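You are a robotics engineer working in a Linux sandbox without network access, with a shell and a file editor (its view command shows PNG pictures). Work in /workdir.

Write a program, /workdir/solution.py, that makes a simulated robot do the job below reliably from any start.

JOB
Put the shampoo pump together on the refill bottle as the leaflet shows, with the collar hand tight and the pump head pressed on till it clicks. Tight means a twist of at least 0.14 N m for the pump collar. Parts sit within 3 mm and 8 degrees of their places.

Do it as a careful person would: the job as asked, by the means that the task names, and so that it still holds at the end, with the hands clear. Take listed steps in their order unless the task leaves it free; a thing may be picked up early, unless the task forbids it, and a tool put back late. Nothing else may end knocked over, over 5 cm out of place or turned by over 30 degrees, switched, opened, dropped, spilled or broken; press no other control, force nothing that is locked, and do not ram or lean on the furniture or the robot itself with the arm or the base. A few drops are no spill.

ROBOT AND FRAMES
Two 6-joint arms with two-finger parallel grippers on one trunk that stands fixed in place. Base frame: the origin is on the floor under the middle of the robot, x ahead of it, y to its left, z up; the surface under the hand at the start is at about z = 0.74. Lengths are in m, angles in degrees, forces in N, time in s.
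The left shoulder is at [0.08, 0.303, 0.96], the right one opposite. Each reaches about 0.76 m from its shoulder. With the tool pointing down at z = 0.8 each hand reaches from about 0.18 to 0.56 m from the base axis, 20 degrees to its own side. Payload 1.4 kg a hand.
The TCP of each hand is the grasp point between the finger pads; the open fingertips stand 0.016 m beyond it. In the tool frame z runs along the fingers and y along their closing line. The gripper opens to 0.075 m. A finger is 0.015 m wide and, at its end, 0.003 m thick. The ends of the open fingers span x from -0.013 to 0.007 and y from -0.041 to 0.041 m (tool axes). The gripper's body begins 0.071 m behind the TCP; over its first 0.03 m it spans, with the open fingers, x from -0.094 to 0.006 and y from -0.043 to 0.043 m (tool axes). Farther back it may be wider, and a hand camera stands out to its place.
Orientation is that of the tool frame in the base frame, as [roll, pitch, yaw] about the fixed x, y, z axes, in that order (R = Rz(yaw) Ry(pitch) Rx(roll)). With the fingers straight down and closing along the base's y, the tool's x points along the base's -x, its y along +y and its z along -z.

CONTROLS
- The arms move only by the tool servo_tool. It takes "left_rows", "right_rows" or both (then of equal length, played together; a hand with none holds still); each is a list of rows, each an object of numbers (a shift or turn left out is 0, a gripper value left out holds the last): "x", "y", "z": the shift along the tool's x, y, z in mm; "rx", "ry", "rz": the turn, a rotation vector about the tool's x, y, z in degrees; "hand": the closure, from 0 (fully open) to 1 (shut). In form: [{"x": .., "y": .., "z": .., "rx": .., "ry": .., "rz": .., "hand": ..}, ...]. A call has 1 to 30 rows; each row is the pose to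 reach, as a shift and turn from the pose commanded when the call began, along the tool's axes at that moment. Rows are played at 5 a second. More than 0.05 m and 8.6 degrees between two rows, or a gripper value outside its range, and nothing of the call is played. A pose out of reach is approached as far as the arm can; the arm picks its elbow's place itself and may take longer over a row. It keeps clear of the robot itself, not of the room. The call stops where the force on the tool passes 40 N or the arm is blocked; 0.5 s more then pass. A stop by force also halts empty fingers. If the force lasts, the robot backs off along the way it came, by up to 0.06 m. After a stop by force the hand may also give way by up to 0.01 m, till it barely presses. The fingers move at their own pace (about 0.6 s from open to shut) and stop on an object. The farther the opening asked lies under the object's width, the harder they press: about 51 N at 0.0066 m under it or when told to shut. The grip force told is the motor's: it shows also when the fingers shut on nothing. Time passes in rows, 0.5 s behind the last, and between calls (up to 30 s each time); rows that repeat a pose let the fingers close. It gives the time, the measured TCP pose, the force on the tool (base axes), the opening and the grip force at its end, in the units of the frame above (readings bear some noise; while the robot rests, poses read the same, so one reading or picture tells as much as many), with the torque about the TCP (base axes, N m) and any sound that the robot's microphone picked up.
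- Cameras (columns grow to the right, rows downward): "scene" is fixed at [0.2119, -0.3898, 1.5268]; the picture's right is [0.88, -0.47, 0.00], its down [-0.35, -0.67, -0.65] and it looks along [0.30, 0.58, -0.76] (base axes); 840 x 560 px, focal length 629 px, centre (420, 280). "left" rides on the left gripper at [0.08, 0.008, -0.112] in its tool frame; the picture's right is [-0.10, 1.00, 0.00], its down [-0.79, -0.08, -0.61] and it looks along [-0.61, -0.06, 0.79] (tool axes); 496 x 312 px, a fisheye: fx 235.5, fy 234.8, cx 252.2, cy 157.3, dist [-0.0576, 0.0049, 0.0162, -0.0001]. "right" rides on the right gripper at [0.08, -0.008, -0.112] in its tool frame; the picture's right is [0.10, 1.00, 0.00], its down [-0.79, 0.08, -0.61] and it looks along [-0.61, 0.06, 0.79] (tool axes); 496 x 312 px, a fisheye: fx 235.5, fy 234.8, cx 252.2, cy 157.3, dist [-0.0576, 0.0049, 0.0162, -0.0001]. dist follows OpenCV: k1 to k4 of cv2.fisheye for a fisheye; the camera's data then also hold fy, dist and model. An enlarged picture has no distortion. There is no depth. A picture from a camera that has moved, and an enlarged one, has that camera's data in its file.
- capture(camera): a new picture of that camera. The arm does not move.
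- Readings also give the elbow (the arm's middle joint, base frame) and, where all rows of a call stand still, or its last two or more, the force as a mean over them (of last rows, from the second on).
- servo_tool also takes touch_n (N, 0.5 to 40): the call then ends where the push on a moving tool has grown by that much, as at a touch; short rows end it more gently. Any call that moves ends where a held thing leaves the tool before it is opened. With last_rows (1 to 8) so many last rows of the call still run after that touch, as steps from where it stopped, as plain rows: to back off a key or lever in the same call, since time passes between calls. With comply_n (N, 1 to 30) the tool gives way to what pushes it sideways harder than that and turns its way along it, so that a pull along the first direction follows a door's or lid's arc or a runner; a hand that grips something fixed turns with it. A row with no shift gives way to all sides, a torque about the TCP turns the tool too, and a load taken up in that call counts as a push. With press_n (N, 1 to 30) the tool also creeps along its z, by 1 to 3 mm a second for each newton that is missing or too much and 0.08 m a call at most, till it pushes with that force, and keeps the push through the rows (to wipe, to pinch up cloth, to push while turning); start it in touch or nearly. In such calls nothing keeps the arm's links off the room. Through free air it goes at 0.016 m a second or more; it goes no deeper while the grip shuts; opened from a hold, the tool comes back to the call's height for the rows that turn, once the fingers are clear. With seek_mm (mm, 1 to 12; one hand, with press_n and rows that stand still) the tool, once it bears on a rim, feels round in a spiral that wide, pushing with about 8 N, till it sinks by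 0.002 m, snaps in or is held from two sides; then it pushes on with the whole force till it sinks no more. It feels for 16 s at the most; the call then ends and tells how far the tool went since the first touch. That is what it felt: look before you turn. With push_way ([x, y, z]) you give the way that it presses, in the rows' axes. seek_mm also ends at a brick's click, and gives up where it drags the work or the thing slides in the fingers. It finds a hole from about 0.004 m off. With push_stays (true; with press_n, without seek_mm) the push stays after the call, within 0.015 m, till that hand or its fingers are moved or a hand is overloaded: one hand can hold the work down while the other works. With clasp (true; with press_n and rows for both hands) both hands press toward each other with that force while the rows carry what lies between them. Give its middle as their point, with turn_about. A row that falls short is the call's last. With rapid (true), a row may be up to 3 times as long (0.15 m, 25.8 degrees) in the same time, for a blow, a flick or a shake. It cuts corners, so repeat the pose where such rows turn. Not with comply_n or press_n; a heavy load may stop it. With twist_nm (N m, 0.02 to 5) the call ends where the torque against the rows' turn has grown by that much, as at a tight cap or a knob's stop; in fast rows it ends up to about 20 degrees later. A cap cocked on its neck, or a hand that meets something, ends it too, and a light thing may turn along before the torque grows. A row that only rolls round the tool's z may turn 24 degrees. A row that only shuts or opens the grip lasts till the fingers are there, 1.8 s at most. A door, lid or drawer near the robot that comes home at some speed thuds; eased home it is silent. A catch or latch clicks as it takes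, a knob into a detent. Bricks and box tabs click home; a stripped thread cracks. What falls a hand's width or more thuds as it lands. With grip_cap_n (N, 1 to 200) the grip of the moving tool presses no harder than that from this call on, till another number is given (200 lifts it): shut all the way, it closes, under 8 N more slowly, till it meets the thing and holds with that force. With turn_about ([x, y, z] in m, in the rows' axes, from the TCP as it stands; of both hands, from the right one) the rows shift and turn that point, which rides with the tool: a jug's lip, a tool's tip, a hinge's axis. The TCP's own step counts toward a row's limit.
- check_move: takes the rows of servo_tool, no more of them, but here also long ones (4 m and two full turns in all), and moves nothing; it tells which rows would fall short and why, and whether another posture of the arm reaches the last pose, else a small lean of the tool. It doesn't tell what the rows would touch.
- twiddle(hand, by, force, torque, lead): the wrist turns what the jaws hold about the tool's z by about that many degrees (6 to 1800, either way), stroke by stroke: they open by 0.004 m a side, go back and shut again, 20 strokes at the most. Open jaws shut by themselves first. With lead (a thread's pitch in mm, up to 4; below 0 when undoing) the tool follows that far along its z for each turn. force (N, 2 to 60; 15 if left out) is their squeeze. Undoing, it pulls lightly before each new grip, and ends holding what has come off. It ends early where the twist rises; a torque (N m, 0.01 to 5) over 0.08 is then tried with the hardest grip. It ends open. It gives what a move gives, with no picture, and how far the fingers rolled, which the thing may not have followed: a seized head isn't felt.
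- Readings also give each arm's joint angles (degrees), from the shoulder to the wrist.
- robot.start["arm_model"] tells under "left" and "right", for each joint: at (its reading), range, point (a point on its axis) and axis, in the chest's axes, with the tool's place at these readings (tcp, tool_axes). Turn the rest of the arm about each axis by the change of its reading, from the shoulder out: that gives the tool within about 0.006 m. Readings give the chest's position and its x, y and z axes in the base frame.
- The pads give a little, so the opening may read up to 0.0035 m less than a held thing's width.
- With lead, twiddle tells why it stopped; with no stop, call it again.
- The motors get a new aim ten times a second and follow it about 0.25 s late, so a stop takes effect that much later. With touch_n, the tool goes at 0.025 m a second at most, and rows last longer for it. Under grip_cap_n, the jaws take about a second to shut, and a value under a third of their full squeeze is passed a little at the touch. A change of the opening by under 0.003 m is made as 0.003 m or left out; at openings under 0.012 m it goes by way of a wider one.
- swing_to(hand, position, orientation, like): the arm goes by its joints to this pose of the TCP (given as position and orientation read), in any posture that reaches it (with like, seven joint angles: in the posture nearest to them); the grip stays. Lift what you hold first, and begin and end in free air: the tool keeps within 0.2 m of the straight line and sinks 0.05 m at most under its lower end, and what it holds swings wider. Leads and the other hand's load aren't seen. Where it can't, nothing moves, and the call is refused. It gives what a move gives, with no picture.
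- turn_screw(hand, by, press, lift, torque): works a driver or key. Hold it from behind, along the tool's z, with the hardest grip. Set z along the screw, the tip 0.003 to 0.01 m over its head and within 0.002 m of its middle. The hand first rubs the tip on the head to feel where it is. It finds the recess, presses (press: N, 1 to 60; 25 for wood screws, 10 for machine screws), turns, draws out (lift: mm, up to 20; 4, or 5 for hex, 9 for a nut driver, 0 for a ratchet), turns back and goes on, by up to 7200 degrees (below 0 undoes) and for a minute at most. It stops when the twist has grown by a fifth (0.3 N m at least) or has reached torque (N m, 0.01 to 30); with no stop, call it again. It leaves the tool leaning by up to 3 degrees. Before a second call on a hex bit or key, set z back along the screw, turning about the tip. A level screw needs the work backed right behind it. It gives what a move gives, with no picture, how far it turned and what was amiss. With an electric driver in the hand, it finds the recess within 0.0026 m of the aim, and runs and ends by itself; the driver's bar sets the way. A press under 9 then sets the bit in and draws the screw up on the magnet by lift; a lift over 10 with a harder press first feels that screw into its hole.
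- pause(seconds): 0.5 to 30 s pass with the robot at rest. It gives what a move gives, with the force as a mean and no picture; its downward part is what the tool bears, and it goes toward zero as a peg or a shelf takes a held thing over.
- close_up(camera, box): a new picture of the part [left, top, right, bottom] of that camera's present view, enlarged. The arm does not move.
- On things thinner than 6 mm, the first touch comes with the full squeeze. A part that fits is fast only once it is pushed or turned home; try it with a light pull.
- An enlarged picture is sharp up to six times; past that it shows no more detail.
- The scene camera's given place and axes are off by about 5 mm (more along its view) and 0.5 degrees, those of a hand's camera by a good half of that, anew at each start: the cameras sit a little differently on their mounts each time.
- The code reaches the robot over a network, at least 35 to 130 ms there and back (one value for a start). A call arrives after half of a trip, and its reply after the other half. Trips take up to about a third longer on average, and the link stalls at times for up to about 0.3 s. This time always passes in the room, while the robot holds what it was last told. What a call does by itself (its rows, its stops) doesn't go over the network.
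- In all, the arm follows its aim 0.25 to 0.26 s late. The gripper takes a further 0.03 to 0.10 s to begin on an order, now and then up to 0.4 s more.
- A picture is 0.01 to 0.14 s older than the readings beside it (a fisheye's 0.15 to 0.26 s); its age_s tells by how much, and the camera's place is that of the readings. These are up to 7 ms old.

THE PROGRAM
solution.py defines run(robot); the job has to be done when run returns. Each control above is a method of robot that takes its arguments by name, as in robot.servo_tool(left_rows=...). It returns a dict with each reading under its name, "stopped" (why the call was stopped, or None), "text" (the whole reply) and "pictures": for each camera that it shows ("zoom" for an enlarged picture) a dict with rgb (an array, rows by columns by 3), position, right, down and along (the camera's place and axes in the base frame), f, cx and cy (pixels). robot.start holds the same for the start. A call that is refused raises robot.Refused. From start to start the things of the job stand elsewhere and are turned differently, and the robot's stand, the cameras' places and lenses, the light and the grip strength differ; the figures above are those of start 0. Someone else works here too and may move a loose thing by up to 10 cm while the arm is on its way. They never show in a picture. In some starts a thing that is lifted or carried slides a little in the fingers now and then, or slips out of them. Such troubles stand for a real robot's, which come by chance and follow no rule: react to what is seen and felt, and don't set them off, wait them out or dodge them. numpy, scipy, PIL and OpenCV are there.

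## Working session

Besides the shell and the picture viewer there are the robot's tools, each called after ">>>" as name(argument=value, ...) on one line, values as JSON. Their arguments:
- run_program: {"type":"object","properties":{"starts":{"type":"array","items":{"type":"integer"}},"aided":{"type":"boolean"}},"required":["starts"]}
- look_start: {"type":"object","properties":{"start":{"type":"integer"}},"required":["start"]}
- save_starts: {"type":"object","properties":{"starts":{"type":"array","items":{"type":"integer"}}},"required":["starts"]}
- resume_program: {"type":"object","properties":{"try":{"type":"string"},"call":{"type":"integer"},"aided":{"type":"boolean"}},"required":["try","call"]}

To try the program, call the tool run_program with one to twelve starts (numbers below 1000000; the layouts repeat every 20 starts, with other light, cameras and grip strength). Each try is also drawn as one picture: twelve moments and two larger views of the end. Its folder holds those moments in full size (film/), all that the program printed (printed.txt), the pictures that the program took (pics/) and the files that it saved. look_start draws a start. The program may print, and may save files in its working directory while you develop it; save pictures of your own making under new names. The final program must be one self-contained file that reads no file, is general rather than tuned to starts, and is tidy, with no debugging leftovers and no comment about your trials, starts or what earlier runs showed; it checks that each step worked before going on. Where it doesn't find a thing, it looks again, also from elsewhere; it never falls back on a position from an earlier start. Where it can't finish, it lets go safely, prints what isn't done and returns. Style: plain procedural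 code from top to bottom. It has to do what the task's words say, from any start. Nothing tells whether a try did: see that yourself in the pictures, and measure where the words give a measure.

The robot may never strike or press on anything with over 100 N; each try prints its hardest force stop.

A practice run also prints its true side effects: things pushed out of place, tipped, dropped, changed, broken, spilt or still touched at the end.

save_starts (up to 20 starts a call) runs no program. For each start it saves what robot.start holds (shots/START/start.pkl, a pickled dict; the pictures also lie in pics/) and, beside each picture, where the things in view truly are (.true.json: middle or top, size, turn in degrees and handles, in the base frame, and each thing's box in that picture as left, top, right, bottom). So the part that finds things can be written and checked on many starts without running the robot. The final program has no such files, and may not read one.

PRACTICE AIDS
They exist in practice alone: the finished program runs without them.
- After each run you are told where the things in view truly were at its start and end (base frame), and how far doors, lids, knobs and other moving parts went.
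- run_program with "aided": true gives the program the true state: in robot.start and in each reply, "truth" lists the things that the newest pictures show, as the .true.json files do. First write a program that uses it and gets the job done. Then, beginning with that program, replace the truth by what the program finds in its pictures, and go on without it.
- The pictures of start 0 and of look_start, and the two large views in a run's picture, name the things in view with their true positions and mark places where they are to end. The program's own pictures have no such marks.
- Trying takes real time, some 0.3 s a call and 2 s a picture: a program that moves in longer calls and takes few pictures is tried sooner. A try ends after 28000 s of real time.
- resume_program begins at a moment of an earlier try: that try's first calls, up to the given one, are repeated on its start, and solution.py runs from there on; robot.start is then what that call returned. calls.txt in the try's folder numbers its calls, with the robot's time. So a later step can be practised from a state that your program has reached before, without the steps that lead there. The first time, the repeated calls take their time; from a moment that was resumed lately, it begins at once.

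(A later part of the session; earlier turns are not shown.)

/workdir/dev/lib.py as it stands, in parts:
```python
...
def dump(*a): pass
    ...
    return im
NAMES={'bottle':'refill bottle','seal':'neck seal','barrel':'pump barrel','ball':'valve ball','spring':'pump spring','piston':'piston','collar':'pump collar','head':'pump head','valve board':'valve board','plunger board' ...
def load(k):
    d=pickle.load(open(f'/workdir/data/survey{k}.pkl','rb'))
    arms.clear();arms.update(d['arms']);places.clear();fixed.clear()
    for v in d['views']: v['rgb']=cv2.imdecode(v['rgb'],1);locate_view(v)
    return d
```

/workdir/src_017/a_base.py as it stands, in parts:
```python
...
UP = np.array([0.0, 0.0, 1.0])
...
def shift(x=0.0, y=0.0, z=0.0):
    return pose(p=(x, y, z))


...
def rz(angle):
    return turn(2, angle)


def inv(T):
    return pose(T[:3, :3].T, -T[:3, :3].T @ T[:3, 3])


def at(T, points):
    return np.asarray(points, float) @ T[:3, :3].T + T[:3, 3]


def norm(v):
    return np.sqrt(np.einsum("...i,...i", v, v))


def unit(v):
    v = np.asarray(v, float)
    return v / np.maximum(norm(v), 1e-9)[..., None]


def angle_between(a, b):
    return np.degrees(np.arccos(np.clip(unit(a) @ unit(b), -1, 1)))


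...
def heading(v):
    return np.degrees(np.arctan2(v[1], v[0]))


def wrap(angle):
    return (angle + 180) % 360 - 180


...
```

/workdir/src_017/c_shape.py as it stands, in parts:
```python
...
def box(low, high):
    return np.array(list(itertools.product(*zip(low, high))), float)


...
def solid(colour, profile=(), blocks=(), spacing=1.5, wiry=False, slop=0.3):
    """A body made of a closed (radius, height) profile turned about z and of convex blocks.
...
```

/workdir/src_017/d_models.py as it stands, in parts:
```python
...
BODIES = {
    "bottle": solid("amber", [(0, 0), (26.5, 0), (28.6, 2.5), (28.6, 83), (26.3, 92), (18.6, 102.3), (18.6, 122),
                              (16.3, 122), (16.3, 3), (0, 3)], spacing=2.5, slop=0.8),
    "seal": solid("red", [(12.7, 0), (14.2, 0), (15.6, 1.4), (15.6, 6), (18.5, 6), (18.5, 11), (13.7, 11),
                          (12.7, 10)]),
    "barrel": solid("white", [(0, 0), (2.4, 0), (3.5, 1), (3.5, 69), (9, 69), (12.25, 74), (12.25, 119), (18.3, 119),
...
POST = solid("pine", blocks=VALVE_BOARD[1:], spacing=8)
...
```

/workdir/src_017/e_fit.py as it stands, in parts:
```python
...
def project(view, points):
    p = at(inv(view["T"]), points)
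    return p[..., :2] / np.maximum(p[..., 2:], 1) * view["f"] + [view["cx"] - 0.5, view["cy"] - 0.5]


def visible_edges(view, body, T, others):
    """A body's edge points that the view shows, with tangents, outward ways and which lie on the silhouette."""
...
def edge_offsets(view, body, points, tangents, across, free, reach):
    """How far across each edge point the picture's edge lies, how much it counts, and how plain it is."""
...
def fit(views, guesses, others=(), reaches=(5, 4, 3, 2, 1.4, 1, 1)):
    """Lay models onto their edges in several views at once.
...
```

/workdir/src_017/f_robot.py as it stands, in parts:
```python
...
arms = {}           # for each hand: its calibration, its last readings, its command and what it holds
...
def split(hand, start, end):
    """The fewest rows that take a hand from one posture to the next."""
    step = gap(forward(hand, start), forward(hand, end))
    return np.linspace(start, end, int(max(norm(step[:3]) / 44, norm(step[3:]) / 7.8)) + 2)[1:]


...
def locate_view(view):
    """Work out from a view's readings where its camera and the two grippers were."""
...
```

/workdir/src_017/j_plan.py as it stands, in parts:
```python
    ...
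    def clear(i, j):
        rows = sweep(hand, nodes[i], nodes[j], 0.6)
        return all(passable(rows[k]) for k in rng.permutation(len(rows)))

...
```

```bash
cd /workdir/dev; cat zm.py; cat raw.py; cat ../src/e_fit.py; ls ../runs/017_start61/ov | tail -5; ls ../runs/017_start60/ov | tail -12
```

```text
# zm.py RUN START FROMCALL TOCALL [size]: montage of raw close-ups between two calls
import cv2,glob,sys,numpy as np
def zooms(run,s,a,b):
    d=f'/workdir/runs/{int(run):03d}_start{s}'
    calls=[l.split() for l in open(d+'/calls.txt') if l[0].isdigit()]
    idx=[int(c[0]) for c in calls if c[-1]=='close_up']
    fs=sorted(glob.glob(d+'/pics/*_zoom.png'),key=lambda f:int(f.split('/')[-1].split('_')[0]))
    return [(i,f) for i,f in zip(idx,fs) if a<=i<=b]
if __name__=='__main__':
    size=int(sys.argv[1]);ims=[]
    for pat in sys.argv[2:]:
        r,rest=pat.split(':');r,s=r.split('s');a,b=map(int,rest.split('-'))
        for i,f in zooms(r,s,a,b):
            t=cv2.resize(cv2.imread(f),(size,size),interpolation=cv2.INTER_AREA);cv2.putText(t,f's{s} {i}',(3,12),0,.4,(255,255,255),1);ims.append(t)
    cols=1560//size
    while len(ims)%cols: ims.append(np.zeros_like(ims[0]))
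    cv2.imwrite('/workdir/pics/v.png',np.vstack([np.hstack(ims[i:i+cols]) for i in range(0,len(ims),cols)]))
from lib import *
import json
from zm import zooms
def state(run,s,tag):
    d=pickle.load(open(f'/workdir/runs/{int(run):03d}_start{s}/state_{tag}.pkl','rb'))
    arms.clear();arms.update(d['arms']);places.clear();places.update(d['places']);fixed.clear();fixed.update(d['fixed']);built[:]=d['built'];unsure.clear();unsure.update(d['unsure'])
    return d['dev']
def rawviews(run,s,a,b):
    dyn=pickle.load(open(f'/workdir/runs/{int(run):03d}_start{s}/dyn.pkl','rb'));out=[]
    for i,f in zooms(run,s,a,b):
        reply=[d for d in dyn if d[0]<=i][-1][3];note(reply)
        j=json.load(open(f[:-3]+'json'));rgb=cv2.imread(f)[...,::-1].copy()
        hand=min(SIDE,key=lambda h:norm((tool(h)@arms[h]['mount'])[:3,3]-np.array(j['position'])*1e3))
        out.append(locate_view({"rgb": cv2.GaussianBlur(rgb, (0, 0), 0.8), "f": j["f"], "cx": j["cx"],"cy": j["cy"], "hand": hand, "table": table_tones(rgb, arms[hand]["table"]),
                        "stand": (hand, *arms[hand]["q"]), "doubt": np.array([1, 1, 1, 0.12, 0.12, 0.12]),"readings": {h: (a["q"], a["opening"]) for h, a in arms.items()}}))
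    return out


# ---------------------------------------------------------------- fitting models to pictures

SEEN, WELL_SEEN = 0.4, 0.58  # shares of a thing's edges that the pictures bear out


def ramp(x, low, high):
    return np.minimum(np.maximum((x - low) / (high - low), 0), 1)


def tones(rgb):
    """Redness, blueness and brightness, as logarithms. Where red is burnt out, it is judged by the blue."""
    logs = np.log(np.asarray(rgb, np.float32) + 4)
    red, blue = logs[..., 0] - logs[..., 1], logs[..., 2] - logs[..., 1]
    return np.stack([np.where(rgb[..., 0] > 248, np.maximum(red, -0.72 * blue), red), blue, logs[..., 1]], -1)


def table_tones(rgb, usual):
    """The table's tones in one picture: the camera's usual ones, at the brightness of this exposure."""
    sample = tones(rgb[::8, ::8]).reshape(-1, 3)
    light = sample[(norm(sample[:, :2] - usual[:2]) < 0.09) & (abs(sample[:, 2] - usual[2]) < 0.6), 2]
    return np.array([*usual[:2], np.median(np.r_[light, np.full(150, usual[2])])], np.float32)


def likeness(colour, rgb, table):
    """How well pixels match a named colour, from 0 to 1, judged against the table's tones."""
    red, blue, light = np.moveaxis(tones(rgb) - table, -1, 0)
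    cool = blue - red
    if colour == "red":
        return ramp(np.minimum(red, red + blue + 0.1), 0.15, 0.35)
    if colour == "blue":
        return ramp(cool, 0.6, 0.85)
    if colour == "amber":
        return ramp(cool, -0.18, -0.38) * ramp(red + blue, 0.3, 0.15)
    if colour == "pine":
        return (0.4 + 0.6 * ramp(red + 0.65 * blue, -0.015, -0.05)) * ramp(cool, 0.33, 0.23)
    grey = ramp(cool, 0.18, 0.33) * ramp(cool, 0.85, 0.65)
    if colour == "white":
        return grey * ramp(light, -0.7, -0.35)
    if colour == "black":
        dark = ramp(light, -0.65, -1.0) * ramp(abs(cool - 0.25), 0.65, 0.45)
        return np.maximum(dark, grey * ramp(light, 0.25, -0.05))
    return grey


def project(view, points):
    p = at(inv(view["T"]), points)
    return p[..., :2] / np.maximum(p[..., 2:], 1) * view["f"] + [view["cx"] - 0.5, view["cy"] - 0.5]


def visible_edges(view, body, T, others):
    """A body's edge points that the view shows, with tangents, outward ways and which lie on the silhouette."""
    eye = view["T"][:3, 3]
    points, tangents, outward, contour = outline(body, at(inv(T), eye))
    points, tangents, outward = at(T, points), tangents @ T[:3, :3].T, unit(outward @ T[:3, :3].T)
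    across = np.cross(tangents, unit(points - eye))
    pixels = project(view, points)
    keep = np.flatnonzero((norm(across) > 0.3) & ((pixels > 6) & (pixels < len(view["rgb"]) - 7)).all(1))
    across = unit(across) * np.sign((across * outward).sum(1))[:, None]
    keep = keep[~hidden(points[keep] + 0.3 * outward[keep], eye, body, T, -0.1)]
    for other, place, margin in others:
        keep = keep[~hidden(points[keep] + unit(eye - points[keep]) * margin, eye, other, place, margin)]
    beyond = points[keep] + 0.7 * across[keep]
    free = contour[keep] & ~hidden(beyond + (beyond - eye), eye, body, T, 0)
    return points[keep], tangents[keep], across[keep], free


def glitter(view, point):
    """How much each pixel is like a wire that lies near a point on the wood: a thin line, cooler than beside it."""
    size = int(4 * view["f"] / norm(point - view["T"][:3, 3])) | 1
    cool = cv2.GaussianBlur(tones(view["rgb"]) @ np.float32([-1, 1, 0]), (0, 0), size / 14)
    return ramp(cv2.morphologyEx(cool, cv2.MORPH_TOPHAT, np.ones((size, size))), 0.08, 0.17)


def coils(view, T):
    """A picture, from 0 to 60, of where a view shows the spring at T.

    It is known by thin wires side by side across its axis, and against the table also by its colour.
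    """
    middle = at(T, BODIES["spring"]["middle"])
    way = unit(project(view, middle + T[:3, 2]) - project(view, middle)) * view["f"] / norm(middle - view["T"][:3, 3])

    def smoothed(picture, how, length):
        half = (way * length / 2).clip(-40, 40).round().astype(int)
        size = abs(half).max()
        line = cv2.line(np.zeros((2 * size + 1, 2 * size + 1), np.uint8), size - half, size + half, 1)
        return cv2.morphologyEx(picture, how, line)

    picture = tones(view["rgb"]) @ np.float32([[0, -2], [0, 2], [1, 0]])
    thin = norm(smoothed(picture, cv2.MORPH_CLOSE, 3.5) - smoothed(picture, cv2.MORPH_OPEN, 3.5))
    grey = likeness("grey", view["rgb"], view["table"])
    wires = ramp(thin, 0.08, 0.4) * (0.25 + 0.75 * grey)
    if middle[2] < TABLE + 60:
        wires = np.max([wires, grey, glitter(view, middle)], 0)
    return 60 * smoothed(wires, cv2.MORPH_CLOSE, 7)


def edge_offsets(view, body, points, tangents, across, free, reach):
    """How far across each edge point the picture's edge lies, how much it counts, and how plain it is."""
    pixels = project(view, points)
    step = project(view, points + across) - pixels
    along = project(view, points + tangents) - pixels
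    s = np.linspace(-1, 1, 31) * max(1.3 * reach, 7 / np.median(norm(step)))
    beside = np.array([-0.3, 0, 0.3]) * body["spacing"]
    grid = pixels[:, None] + s[:, None] * step[:, None] + beside[:, None, None, None] * along[:, None]
    rgb = cv2.remap(view["coils" if body["wiry"] else "rgb"], grid.reshape(-1, len(s), 2).astype(np.float32), None,
                    cv2.INTER_LINEAR, borderMode=cv2.BORDER_REPLICATE).reshape(3, len(points), len(s), -1).mean(0)
    like = rgb[..., 0] / 60 if body["wiry"] else likeness(body["colour"], rgb, view["table"])
    slope = norm(rgb[:, 4:-2] + rgb[:, 5:-1] - rgb[:, 1:-5] - rgb[:, 2:-4]) / 2
    within, without = (like[:, :-6] + like[:, 1:-5]) / 2, (like[:, 5:-1] + like[:, 6:]) / 2
    gate = np.where(free[:, None], within * (1 - 0.75 * without) + 0.06, 0.4 * within * without + 0.02)
    clear = np.maximum(slope - np.quantile(slope, 0.25, axis=1)[:, None], 0)
    merit = (gate * clear ** 2 / (clear ** 2 + 100))[:, 1:-1]
    merit *= (slope[:, 1:-1] >= slope[:, :-2]) & (slope[:, 1:-1] >= slope[:, 2:])
    k = (merit * np.exp(-(s[4:-4] / s[-4]) ** 2) * clear[:, 1:-1] ** 0.3).argmax(1)
    rows = np.arange(len(k))
    a, b, c = slope[rows, k], slope[rows, k + 1], slope[rows, k + 2]
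    offset = s[k + 4] + np.clip((a - c) / np.minimum(a - 2 * b + c, -1e-6) / 2, -1, 1) * (s[1] - s[0])
    return offset, merit[rows, k], ramp(clear[rows, k + 1], 2.5, 7) * (0.5 + 0.5 * like[:, :15].max(1))


def leverage(frame, points, across):
    """How far each of the six motions of a frame carries the points across their edges."""
    way = across @ frame[:3, :3]
    return np.c_[way, np.cross(at(inv(frame), points), way) * RAD]


def fit(views, guesses, others=(), reaches=(5, 4, 3, 2, 1.4, 1, 1)):
    """Lay models onto their edges in several views at once.

    guesses maps a name to (body, pose, frame, doubt): doubt says how far the pose may be off along and about the
    axes of frame. Bodies may ride on the body. Views taken from one stand of a camera share its error. Returns the
    poses; for each the share of its visible edges that the pictures bear out; and the cameras.
    """
    if "spring" in guesses:
        views = [dict(view, coils=coils(view, guesses["spring"][1])) for view in views]
    stands = {view["stand"]: view for view in views}
    keys = list(guesses) + list(stands)
    doubt = np.concatenate([guess[3] for guess in guesses.values()] + [view["doubt"] for view in stands.values()])
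    slot = {key: slice(6 * i, 6 * i + 6) for i, key in enumerate(keys)}
    x = np.zeros(len(doubt))
    for reach in reaches:
        poses = {name: moved(T, frame, x[slot[name]]) for name, (_, T, frame, _) in guesses.items()}
        members = [(name, member, poses[name] @ P) for name, (body, *_) in guesses.items()
                   for member, P in [(body, np.eye(4)), *body["riders"]]]
        rows, names = [], []
        for view, (name, body, T) in itertools.product(views, members):
            seen = dict(view, T=moved(view["T"], view["T"], x[slot[view["stand"]]]))
            rest = [(other, P, 0) for _, other, P in members if other is not body]
            points, tangents, across, free = visible_edges(seen, body, T, [*view["hands"], *others, *rest])
            if len(points) < 4:
                continue
            offset, merit, plain = edge_offsets(seen, body, points, tangents, across, free, reach)
            J = np.zeros((len(points), len(x)))
            J[:, slot[name]] = leverage(guesses[name][2], points, across)
            J[:, slot[view["stand"]]] = -leverage(view["T"], points, across)
            pixel, slop = norm(points - seen["T"][:3, 3]) / view["f"], np.full(len(points), body["slop"])
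            rows.append(np.c_[offset + J @ x, merit * (free | (reach < 2.5)), pixel, plain, slop, J])
            names += [name] * len(points)
        if not rows:
            return poses, dict.fromkeys(guesses, 0), {stand: view["T"] for stand, view in stands.items()}
        rows = np.concatenate(rows)
        (target, merit, pixel, plain, slop), J = rows[:, :5].T, rows[:, 5:]
        for width in (1, 0.5, 0.3, 0.2):
            scale = np.hypot(width * reach, pixel)
            weight = merit / (1 + ((target - J @ x) / scale) ** 2) ** 2 / (slop ** 2 + pixel ** 2 + reach ** 2 / 25)
            x = np.linalg.solve(J.T @ (J * weight[:, None]) + np.diag(doubt ** -2.0), J.T @ (weight * target))
    agrees = plain * (abs(target - J @ x) < slop + pixel)
    support = {name: np.average(agrees, weights=(np.array(names) == name) / slop) if names.count(name) >= 12 else 0
               for name in guesses}
    return ({name: moved(T, frame, x[slot[name]]) for name, (_, T, frame, _) in guesses.items()}, support,
            {stand: moved(view["T"], view["T"], x[slot[stand]]) for stand, view in stands.items()})


def fit_hard(views, guesses, others, names, tries=12):
    """Fit, and start anew from farther off for as long as the pictures do not bear out the named things well."""
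    best, rng = fit(views, guesses, others), np.random.default_rng(0)
    needed = sum(best[1].values()) + 0.08
    for turn in range(tries):
        name = min(names, key=best[1].get)
        body, T, frame, doubt = guesses[name]
        if best[1][name] > (SEEN if body["wiry"] else WELL_SEEN):
            break
        if turn % 3:
            result = fit(views, guesses | {name: (body, moved(T, frame, rng.normal(0, 2 * doubt)), frame, doubt)}, others)
        else:
            shaken = [dict(view, T=moved(view["T"], view["T"], rng.normal(0, view["doubt"]) * bool(turn))) for view in views]
            result = fit(shaken, guesses, others, (11, 9, 7, 5, 4, 3, 2, 1.4, 1, 1))
        if sum(result[1].values()) > needed:
            best, needed = result, sum(result[1].values())
    return best
0625_fit_bottle_piston_head.pkl
0628_fit_bottle_piston_head.jpg
0628_fit_bottle_piston_head.pkl
0633_fit_bottle_piston_head.jpg
0633_fit_bottle_piston_head.pkl
0598_fit_bottle_piston_head.jpg
0598_fit_bottle_piston_head.pkl
0602_fit_head.jpg
0602_fit_head.pkl
0604_fit_head.jpg
0604_fit_head.pkl
0609_fit_bottle_piston_head.jpg
0609_fit_bottle_piston_head.pkl
0612_fit_bottle_piston_head.jpg
0612_fit_bottle_piston_head.pkl
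0617_fit_bottle_piston_head.jpg
0617_fit_bottle_piston_head.pkl
```

```bash
cd /workdir/dev; cat > w11.py <<'E'
from lib import *
ims=[]
for pat in sys.argv[1:]:
    s,c=pat.split(':')
    f=glob.glob(f'../runs/017_start{s}/ov/{c.zfill(4)}*head.pkl')[0];d=pickle.load(open(f,'rb'))
    arms.clear();arms.update(d['arms']);T=d['result'][0]['head']
    for v in d['views']:
        v=dict(v,rgb=cv2.imdecode(v['rgb'],1));locate_view(v);v['T']=d['result'][2][v['stand']]
        eye=at(inv(T),v['T'][:3,3]);print(pat,unit(eye),d['truth']['pump head']['tilt'],T[:3,2])
        if abs(unit(eye)[2])>.6: continue
        c0=project(v,at(T,[16,0,10]));ux=unit(project(v,at(T,[16,0,20]))-c0);sc=16/(v['f']/norm(eye))/1.5
        R=np.array([[-ux[1],ux[0]],-ux])*sc;M=np.c_[R,np.array([390,230])-R@c0]
        im=cv2.warpAffine(v['rgb'],M,(780,460),flags=cv2.INTER_CUBIC);im=(255*(im/255.)**.6).astype(np.uint8)
        p,t,a,free=visible_edges(v,BODIES['head'],T,v['hands'])
        for u,fr in zip(project(v,p),free): cv2.circle(im,tuple((M@[*u,1]).round().astype(int).tolist()),1,(0,255,0) if fr else (255,255,0),-1)
        cv2.putText(im,pat,(3,14),0,.5,(255,255,255),1);ims.append(im)
while len(ims)%2: ims.append(ims[0]*0)
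cv2.imwrite('/workdir/pics/v.png',np.vstack([np.hstack(ims[i:i+2]) for i in range(0,len(ims),2)])[...,::-1])
E
python3 w11.py 61:633 60:617 67:550 62:615 60:598 76:565
```

```text
61:633 [-0.65 -0.1   0.75] 0 [ 0.02 -0.02  1.  ]
61:633 [-0.8   0.59  0.13] 0 [ 0.02 -0.02  1.  ]
60:617 [ 0.52 -0.31  0.8 ] 0 [0.   0.02 1.  ]
60:617 [-0.84 -0.02  0.55] 0 [0.   0.02 1.  ]
67:550 [0.79 0.49 0.37] 3 [-0.01 -0.    1.  ]
67:550 [-0.05 -0.99  0.12] 3 [-0.01 -0.    1.  ]
62:615 [-0.41 -0.29  0.86] 3 [-0.01 -0.01  1.  ]
62:615 [-0.12 -0.99  0.11] 3 [-0.01 -0.01  1.  ]
60:598 [ 0.36 -0.86  0.36] 4 [-0.01 -0.07  1.  ]
60:598 [0.76 0.18 0.62] 4 [-0.01 -0.07  1.  ]
60:598 [-0.26 -0.79  0.56] 4 [-0.01 -0.07  1.  ]
76:565 [ 0.28 -0.32  0.91] 1 [0.   0.01 1.  ]
76:565 [-0.45 -0.88  0.13] 1 [0.   0.01 1.  ]
```

View /workdir/pics/v.png

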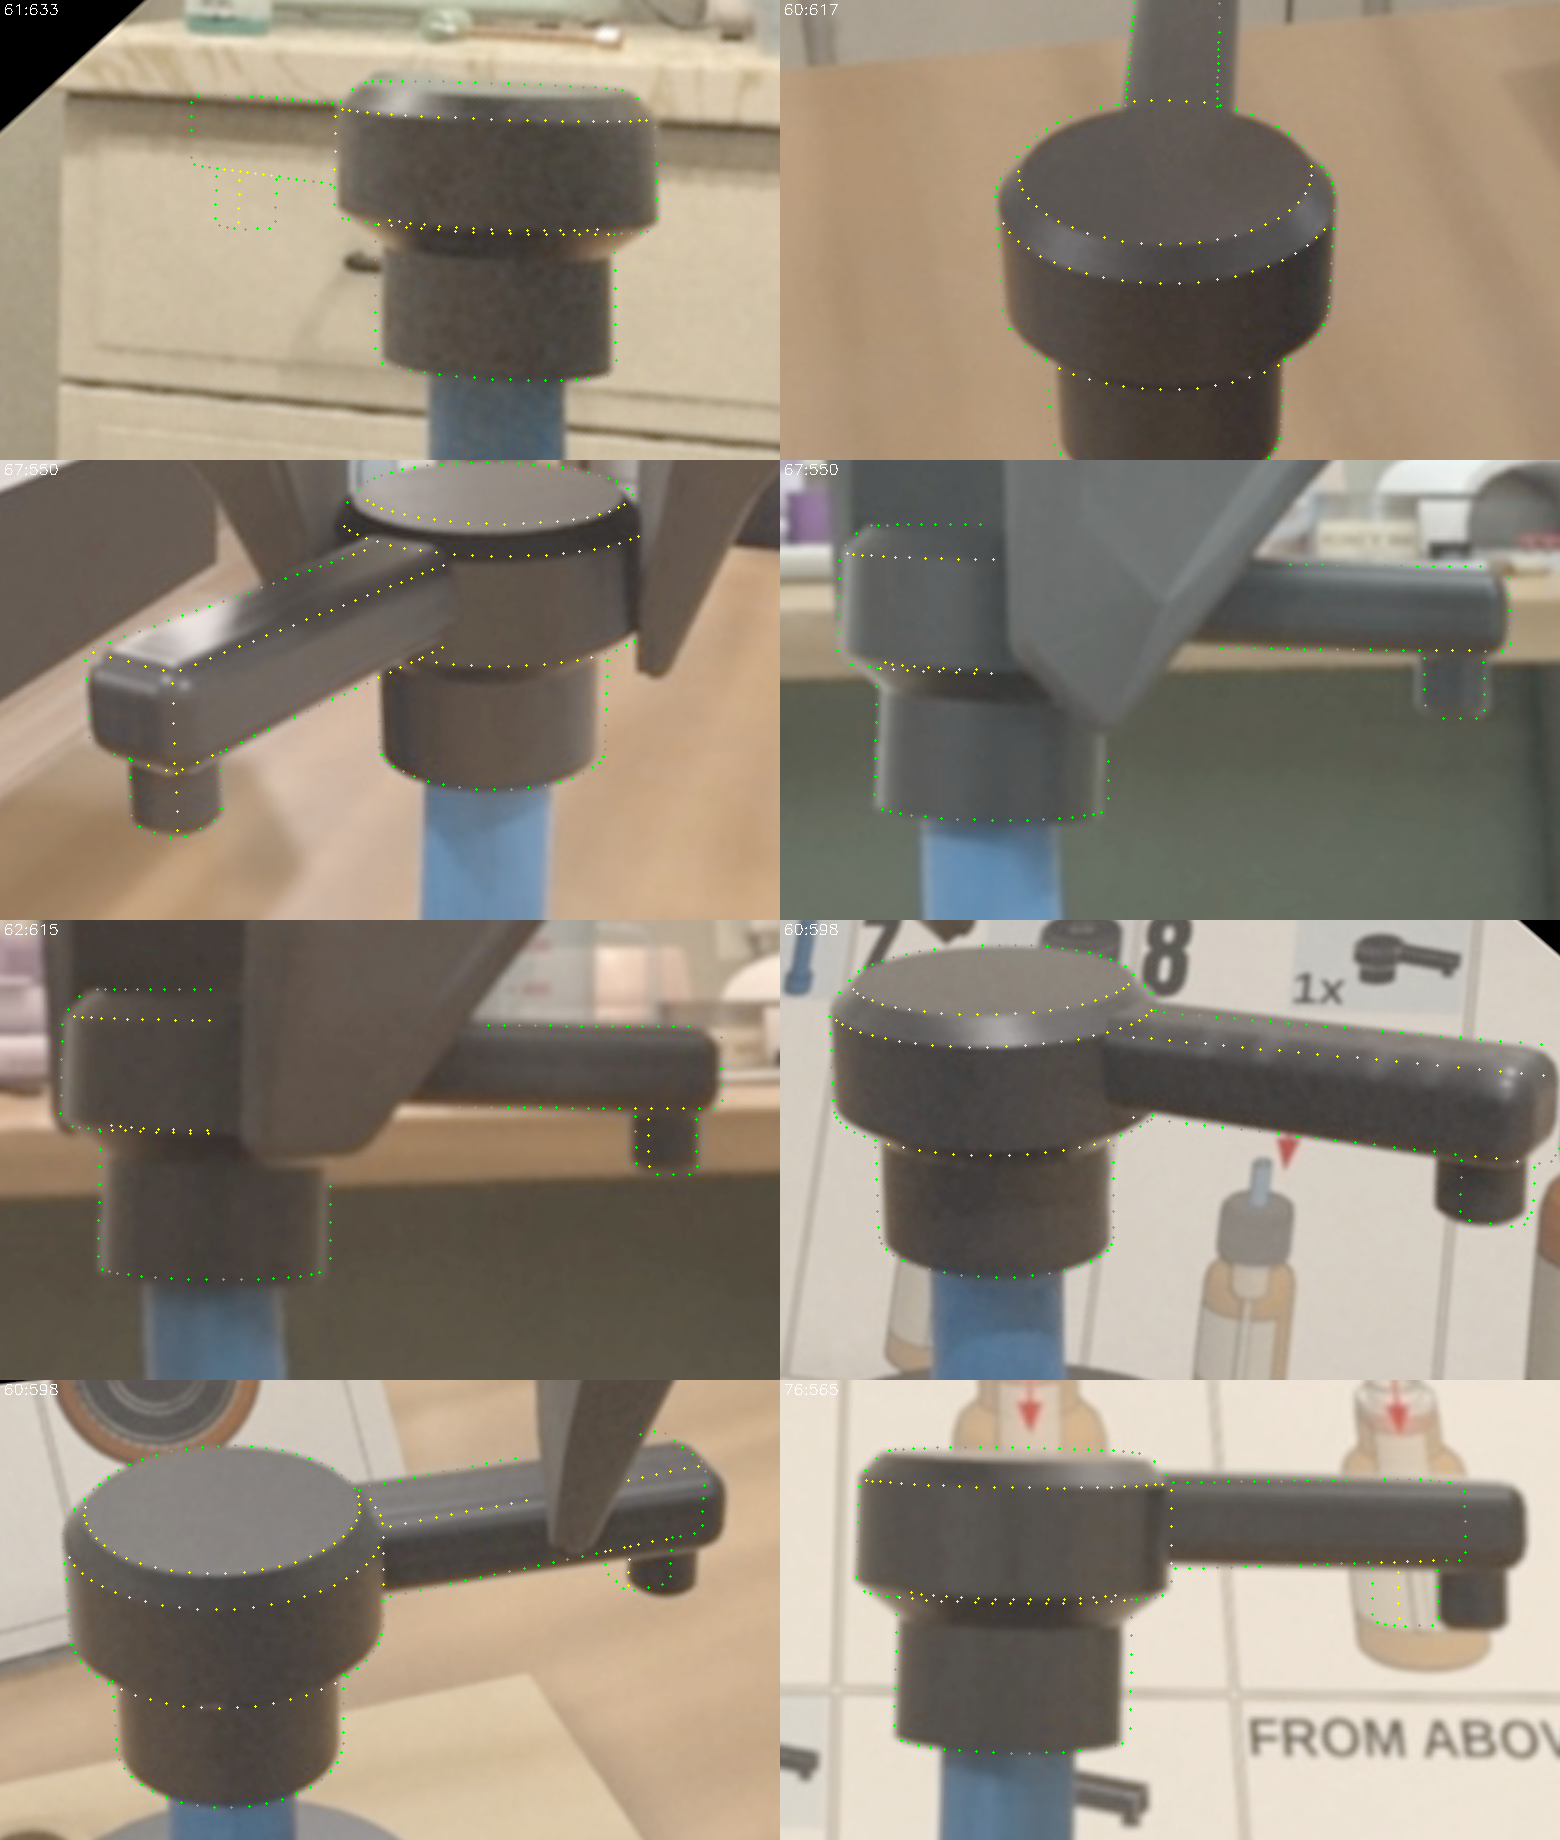

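```bash
cd /workdir/dev; cat ../src/c_shape.py | head -90; cat > w12.py <<'E'
from lib import *
def cases(runs=('017','016')):
    out=[]
    for run in runs:
      for f in sorted(glob.glob(f'../runs/{run}_start*/ov/*head.pkl')):
        d=pickle.load(open(f,'rb'));t=d['truth'].get('pump head')
        if not t or t['call']<int(f.split('/')[-1][:4])-1: continue
        held=any('head' in a['holds'] for a in d['arms'].values())
        T=d['result'][0]['head'] if 'guesses' in d else d['result']
        if T is None: continue
        out.append((f,held,t,T))
    return out
if __name__=='__main__':
    C=cases();pickle.dump(C,open('/tmp/headcases.pkl','wb'))
    for f,held,t,T in C:
        if not held and t['tilt'] in (0,1,180): print(f[8:],t['tilt'],t['yaw'],'%.1f'%heading(T[:3,0]),'%.1f'%angle_between(T[:3,2],UP),T[2,3].round())
    print(len(C))
E
python3 w12.py
```

```text
# ---------------------------------------------------------------- shapes

CELL = 0.25


def box(low, high):
    return np.array(list(itertools.product(*zip(low, high))), float)


def disc(radius, z, x=0.0, y=0.0, count=16):
    a = np.linspace(0, 2 * np.pi, count, endpoint=False)
    return np.c_[x + radius * np.cos(a), y + radius * np.sin(a), np.full(count, z)]


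def stud(radius, low, high, x, y):
    return np.vstack([disc(radius, z, x, y, 10) for z in (low, high)])


def skin(corners, spacing):
    """Points spread over the faces of a convex block."""
    points = []
    for a, b, c in corners[ConvexHull(corners).simplices]:
        n = int(max(norm(b - a), norm(c - a), norm(c - b)) / spacing) + 1
        points += [a + (i * (b - a) + j * (c - a)) / n for i in range(n + 1) for j in range(n + 1 - i)]
    points = np.array(points)
    return np.vstack([corners, points[np.unique((points // spacing), axis=0, return_index=True)[1]]])


def solid(colour, profile=(), blocks=(), spacing=1.5, wiry=False, slop=0.3):
    """A body made of a closed (radius, height) profile turned about z and of convex blocks.

    Its edges are listed as rows of point, tangent and the normals of the two faces that meet there. Slop says how
    far the edges in a picture may lie from them.
    """
    ring = np.array(profile, float).reshape(-1, 2)
    body = {"profile": ring, "normals": unit(np.roll(ring, -1, 0) - ring)[:, ::-1] * [1, -1],
            "planes": [], "spacing": spacing, "colour": colour, "wiry": wiry, "slop": slop, "riders": []}
    body["pieces"] = [np.vstack([disc(*a), disc(*b)]) for a, b in zip(ring, ring[1:]) if a[1] != b[1]] + list(blocks)
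    edges = []
    for (r, z), before, after in zip(ring, np.roll(body["normals"], 1, 0), body["normals"]):
        a = np.linspace(0, 2 * np.pi, int(2 * np.pi * r / spacing), endpoint=False)
        out = np.c_[np.cos(a), np.sin(a), 0 * a]
        edges.append(np.stack([out * r + UP * z, np.cross(UP, out), out * before[0] + UP * before[1],
                               out * after[0] + UP * after[1]], 1))
    if len(ring):
        body["field"] = profile_field(ring)
    for corners in blocks:
        hull = ConvexHull(corners)
        normals = hull.equations[:, :3]
        body["planes"].append(np.unique(hull.equations.round(4), axis=0))
        for face, k in np.ndindex(hull.neighbors.shape):
            other = hull.neighbors[face, k]
            if face < other and normals[face] @ normals[other] < 0.9999:
                a, b = hull.points[np.delete(hull.simplices[face], k)]
                edges.append([[p, unit(b - a), normals[face], normals[other]] for p in dots(a, b, spacing)])
    edges = np.concatenate(edges)
    body["edges"] = edges[distance(body, edges[:, 0] + 0.4 * (edges[:, 2] + edges[:, 3])) > 0.1]
    body["middle"] = (edges[:, 0].min(0) + edges[:, 0].max(0)) / 2
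    body["half"] = abs(np.vstack(body["pieces"]) - body["middle"]).max(0)
    body["radius"] = norm(edges[:, 0] - body["middle"]).max()
    return body


def dots(a, b, spacing):
    count = max(int(norm(b - a) / spacing + 0.5), 1)
    return a + (np.arange(count)[:, None] + 0.5) / count * (b - a)


def profile_field(ring):
    """Signed distances to a profile on a grid that reaches 5 mm beyond it."""
    r, z = np.meshgrid(np.arange(0, ring[:, 0].max() + 5, CELL), np.arange(-5, ring[:, 1].max() + 5, CELL))
    grid = np.stack([r, z], -1)
    nearest, inside = np.full(r.shape, np.inf), np.zeros(r.shape, bool)
    for a, b in zip(ring, np.roll(ring, -1, 0)):
        if a[0] or b[0]:
            t = np.clip((grid - a) @ (b - a) / ((b - a) @ (b - a)), 0, 1)
            nearest = np.minimum(nearest, norm(grid - a - t[..., None] * (b - a)))
        if a[1] != b[1]:
            inside ^= ((a[1] > z) != (b[1] > z)) & (r < a[0] + (z - a[1]) * (b[0] - a[0]) / (b[1] - a[1]))
    return np.where(inside, -nearest, nearest)


def distance(body, points):
    """Signed distance from points in the body's frame to the body."""
    d = np.full(points.shape[:-1], np.inf)
    if "field" in body:
        r, z = np.hypot(points[..., 0], points[..., 1]) / CELL, (points[..., 2] + 5) / CELL
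        rows, columns = body["field"].shape
017_start60/ov/0617_fit_bottle_piston_head.pkl 0 -103.0 -101.0 0.9 906.0
017_start61/ov/0600_fit_head.pkl 0 -36.0 -35.3 1.0 747.0
017_start61/ov/0602_fit_head.pkl 0 -36.0 -35.4 1.3 747.0
017_start61/ov/0633_fit_bottle_piston_head.pkl 0 -68.0 -43.2 1.4 906.0
017_start62/ov/0523_find_head.pkl 0 115.0 114.6 2.1 751.0
017_start62/ov/0527_fit_head.pkl 0 115.0 114.0 5.2 750.0
017_start62/ov/0529_fit_head.pkl 0 115.0 112.9 7.7 749.0
017_start62/ov/0564_find_head.pkl 180 -20.0 41.8 83.6 748.0
017_start62/ov/0570_find_head.pkl 180 -20.0 -20.8 177.8 765.0
017_start62/ov/0576_find_head.pkl 180 -20.0 -21.6 177.7 767.0
017_start62/ov/0581_fit_head.pkl 180 -20.0 -21.1 178.2 767.0
017_start62/ov/0583_fit_head.pkl 180 -20.0 -20.8 177.2 767.0
017_start63/ov/0507_fit_head.pkl 0 -26.0 -28.0 0.7 748.0
017_start63/ov/0509_fit_head.pkl 0 -26.0 -28.9 0.5 748.0
017_start63/ov/0540_fit_bottle_piston_head.pkl 1 -70.0 -50.3 0.7 907.0
017_start65/ov/0530_fit_head.pkl 0 118.0 117.2 0.9 749.0
017_start65/ov/0532_fit_head.pkl 0 118.0 117.2 2.1 749.0
017_start66/ov/0491_fit_head.pkl 0 -14.0 -14.0 1.2 747.0
017_start66/ov/0493_fit_head.pkl 0 -14.0 -13.4 1.4 747.0
017_start67/ov/0535_fit_head.pkl 0 161.0 162.1 2.6 748.0
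017_start67/ov/0537_fit_head.pkl 0 161.0 161.9 2.0 748.0
017_start69/ov/0575_fit_head.pkl 0 158.0 158.2 5.0 748.0
017_start69/ov/0577_fit_head.pkl 0 158.0 158.2 7.1 748.0
017_start69/ov/0666_fit_bottle_piston_head.pkl 1 -100.0 -90.8 7.0 916.0
017_start69/ov/0672_fit_bottle_piston_head.pkl 1 -100.0 -68.4 2.8 903.0
017_start70/ov/0501_fit_head.pkl 0 -134.0 -135.2 5.8 746.0
017_start70/ov/0503_fit_head.pkl 0 -134.0 -135.0 8.0 746.0
017_start73/ov/0483_fit_head.pkl 0 -51.0 -49.8 1.0 746.0
017_start73/ov/0485_fit_head.pkl 0 -51.0 -49.6 2.0 746.0
017_start76/ov/0521_fit_head.pkl 0 -102.0 -102.9 4.4 747.0
017_start76/ov/0523_fit_head.pkl 0 -102.0 -102.9 4.5 747.0
017_start76/ov/0565_fit_bottle_piston_head.pkl 1 -86.0 -63.6 0.8 910.0
017_start79/ov/0493_fit_head.pkl 0 -125.0 -124.7 2.3 749.0
017_start79/ov/0495_fit_head.pkl 0 -125.0 -124.9 2.2 748.0
017_start79/ov/0536_fit_bottle_piston_head.pkl 1 -60.0 -37.9 1.4 906.0
016_start41/ov/0549_fit_head.pkl 0 -36.0 -36.1 1.8 746.0
016_start41/ov/0551_fit_head.pkl 0 -36.0 -36.3 2.2 746.0
016_start43/ov/0560_fit_head.pkl 0 -26.0 -27.9 0.7 749.0
016_start43/ov/0562_fit_head.pkl 0 -26.0 -28.4 0.8 749.0
016_start44/ov/0510_fit_head.pkl 0 -170.0 -169.3 2.0 748.0
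016_start44/ov/0512_fit_head.pkl 0 -170.0 -170.0 2.1 748.0
016_start44/ov/0593_fit_bottle_piston_head.pkl 1 -92.0 -92.3 2.9 904.0
016_start50/ov/0509_fit_head.pkl 0 -134.0 -134.6 1.3 749.0
016_start50/ov/0511_fit_head.pkl 0 -134.0 -134.7 1.4 749.0
016_start51/ov/0510_fit_head.pkl 180 -150.0 -150.3 179.9 762.0
016_start51/ov/0512_fit_head.pkl 180 -150.0 -150.1 179.0 762.0
016_start57/ov/0547_fit_head.pkl 0 95.0 94.7 1.6 748.0
016_start57/ov/0549_fit_head.pkl 0 95.0 96.8 1.1 748.0
016_start58/ov/0564_fit_head.pkl 0 -174.0 -173.6 2.5 739.0
016_start58/ov/0566_fit_head.pkl 0 -174.0 -173.7 2.1 739.0
339
```

```bash
cd /workdir/dev; cat > w13.py <<'E'
from lib import *
C=pickle.load(open('/tmp/headcases.pkl','rb'))
def model(p):
    return solid("black",[(6.2,0),(p['rs'],0),(p['rs'],p['z1']),(p['rc'],p['z2']),(p['rc'],p['z3']),(p['rt'],24),(0,24),(0,12),(6.2,12)],
        [box((12,-p['w'],p['n0']),(p['L'],p['w'],p['n1'])),box((p['s0'],-p['sw'],p['sz']),(p['s1'],p['sw'],15))])
P=dict(rs=10.4,z1=12.4,z2=12.4,rc=14,z3=21.8,rt=12,w=4,n0=14,n1=21,L=46,s0=39.5,s1=44,sw=2.2,sz=8)
def views_of(f):
    d=pickle.load(open(f,'rb'));arms.clear();arms.update(d['arms'])
    vs=[locate_view(dict(v,rgb=cv2.imdecode(v['rgb'],1))) for v in d['views']]
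    return d,vs
def group(p,a):
    r=np.hypot(*p[:2])
    if p[0]>15 and r>14.6:
        part='spout' if p[2]<P['n0']-.3 else 'nozzle'
        k=abs(a).argmax()
        if abs(a[k])<.8: return None
        return part+' '+('xyz'[k] if k==1 else '-+'[int(a[k]>0)]+'xyz'[k])
    return 'r%.1f z%.0f '%(r,p[2] if abs(a[2])>.5 else -1)+('up' if a[2]>.8 else 'down' if a[2]<-.8 else 'side' if abs(a[2])<.3 else 'diag')
def residuals(body,sel):
    G={}
    for f,held,t,T in sel:
        d,vs=views_of(f)
        if 'guesses' in d: vs=[dict(v,T=d['result'][2][v['stand']],doubt=np.array([.5,.5,.5,.02,.02,.02])) for v in vs]
        T0=shift(*T[:3,3])@rz(t['yaw'] if abs(wrap(t['yaw']-heading(T[:3,0])))>4 else heading(T[:3,0]))
        others=[(BODIES[n] if n!='post' else POST,U,m) for n,U,m in d['others'] if n]
        if T[2,3]>880: others+=[(BODIES['piston'],shift(*T[:2,3],T[2,3]-40),0)]
        poses,sup,cams=fit(vs,{'head':(body,T0,T0,np.array([2,2,2,.01,.01,3]))},others)
        T=poses['head']
        for v in vs:
            v=dict(v,T=cams[v['stand']])
            p,tg,a,free=visible_edges(v,body,T,[*v['hands'],*others])
            if len(p)<5: continue
            off,merit,_=edge_offsets(v,body,p,tg,a,free,1.6)
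            g={}
            for pp,aa,o,m,fr in zip(at(inv(T),p),a@T[:3,:3],off,merit,free):
                if fr and m>.15 and (k:=group(pp,aa)): g.setdefault(k,[]).append(o)
            for k,o in g.items(): G.setdefault(k,[]).append(np.median(o))
    for k in sorted(G):
        if len(G[k])>1: print('  %-22s n%2d  %.2f +- %.2f'%(k,len(G[k]),np.median(G[k]),np.std(G[k])))
if __name__=='__main__':
    for kv in sys.argv[1:]: k,v=kv.split('=');P[k]=float(v)
    fin=[c for c in C if not c[1] and c[2]['tilt'] in(0,1) and 900<c[3][2,3]<911 and 'start69' not in c[0]]
    brd=[c for c in C if not c[1] and c[2]['tilt']==0 and c[3][2,3]<760]
    print('final');residuals(model(P),fin);print('board');residuals(model(P),brd)
E
python3 w13.py
```

```text
final
  nozzle +x              n 7  -0.38 +- 0.45
  nozzle +z              n 5  0.71 +- 0.36
  nozzle -z              n 3  -0.60 +- 0.21
  nozzle y               n 8  0.23 +- 0.23
  r10.4 z-0 diag         n 2  -0.05 +- 0.07
  r10.4 z-0 down         n 2  0.07 +- 0.13
  r10.4 z-1 diag         n 8  -0.09 +- 0.43
  r10.4 z-1 side         n12  -0.20 +- 0.31
  r10.4 z0 diag          n 6  0.00 +- 0.07
  r10.4 z0 down          n 6  0.17 +- 0.17
  r12.0 z24 diag         n 6  -0.11 +- 0.07
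  r12.0 z24 up           n 6  -0.43 +- 0.45
  r12.5 z23 diag         n 9  -0.22 +- 0.20
  r13.5 z22 diag         n 9  -0.10 +- 0.23
  r14.0 z-1 diag         n 8  -0.07 +- 0.10
  r14.0 z-1 side         n12  0.00 +- 0.07
  r14.0 z12 diag         n 5  -0.13 +- 0.09
  r14.0 z12 down         n 4  -0.02 +- 0.11
  r14.0 z22 diag         n 7  -0.04 +- 0.17
  r14.8 z14 down         n 3  -0.67 +- 0.15
  r14.8 z21 up           n 2  0.95 +- 0.01
  spout +x               n 6  0.07 +- 0.36
  spout -x               n 3  0.64 +- 0.32
  spout -z               n 4  -1.06 +- 0.25
  spout y                n 5  -0.02 +- 0.17
board
  nozzle +x              n17  -0.88 +- 0.41
  nozzle +z              n11  0.95 +- 0.36
  nozzle y               n34  0.04 +- 0.30
  r10.4 z-0 diag         n 7  0.01 +- 0.09
  r10.4 z-1 diag         n20  -0.22 +- 0.30
  r10.4 z-1 side         n27  -0.42 +- 0.43
  r10.4 z0 diag          n14  -0.01 +- 0.11
  r10.4 z0 down          n 2  0.22 +- 0.17
  r12.0 z24 diag         n24  0.01 +- 0.17
  r12.0 z24 up           n16  -0.01 +- 0.22
  r12.5 z23 diag         n21  0.02 +- 0.17
  r13.5 z22 diag         n20  0.00 +- 0.17
  r14.0 z-1 diag         n36  -0.17 +- 0.33
  r14.0 z-1 side         n37  -0.02 +- 0.15
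  r14.0 z12 diag         n19  -0.08 +- 0.11
  r14.0 z22 diag         n29  -0.25 +- 0.29
  r14.8 z-1 side         n 6  -0.06 +- 0.57
  spout +x               n 9  -0.14 +- 0.48
  spout y                n23  -0.01 +- 0.56
```

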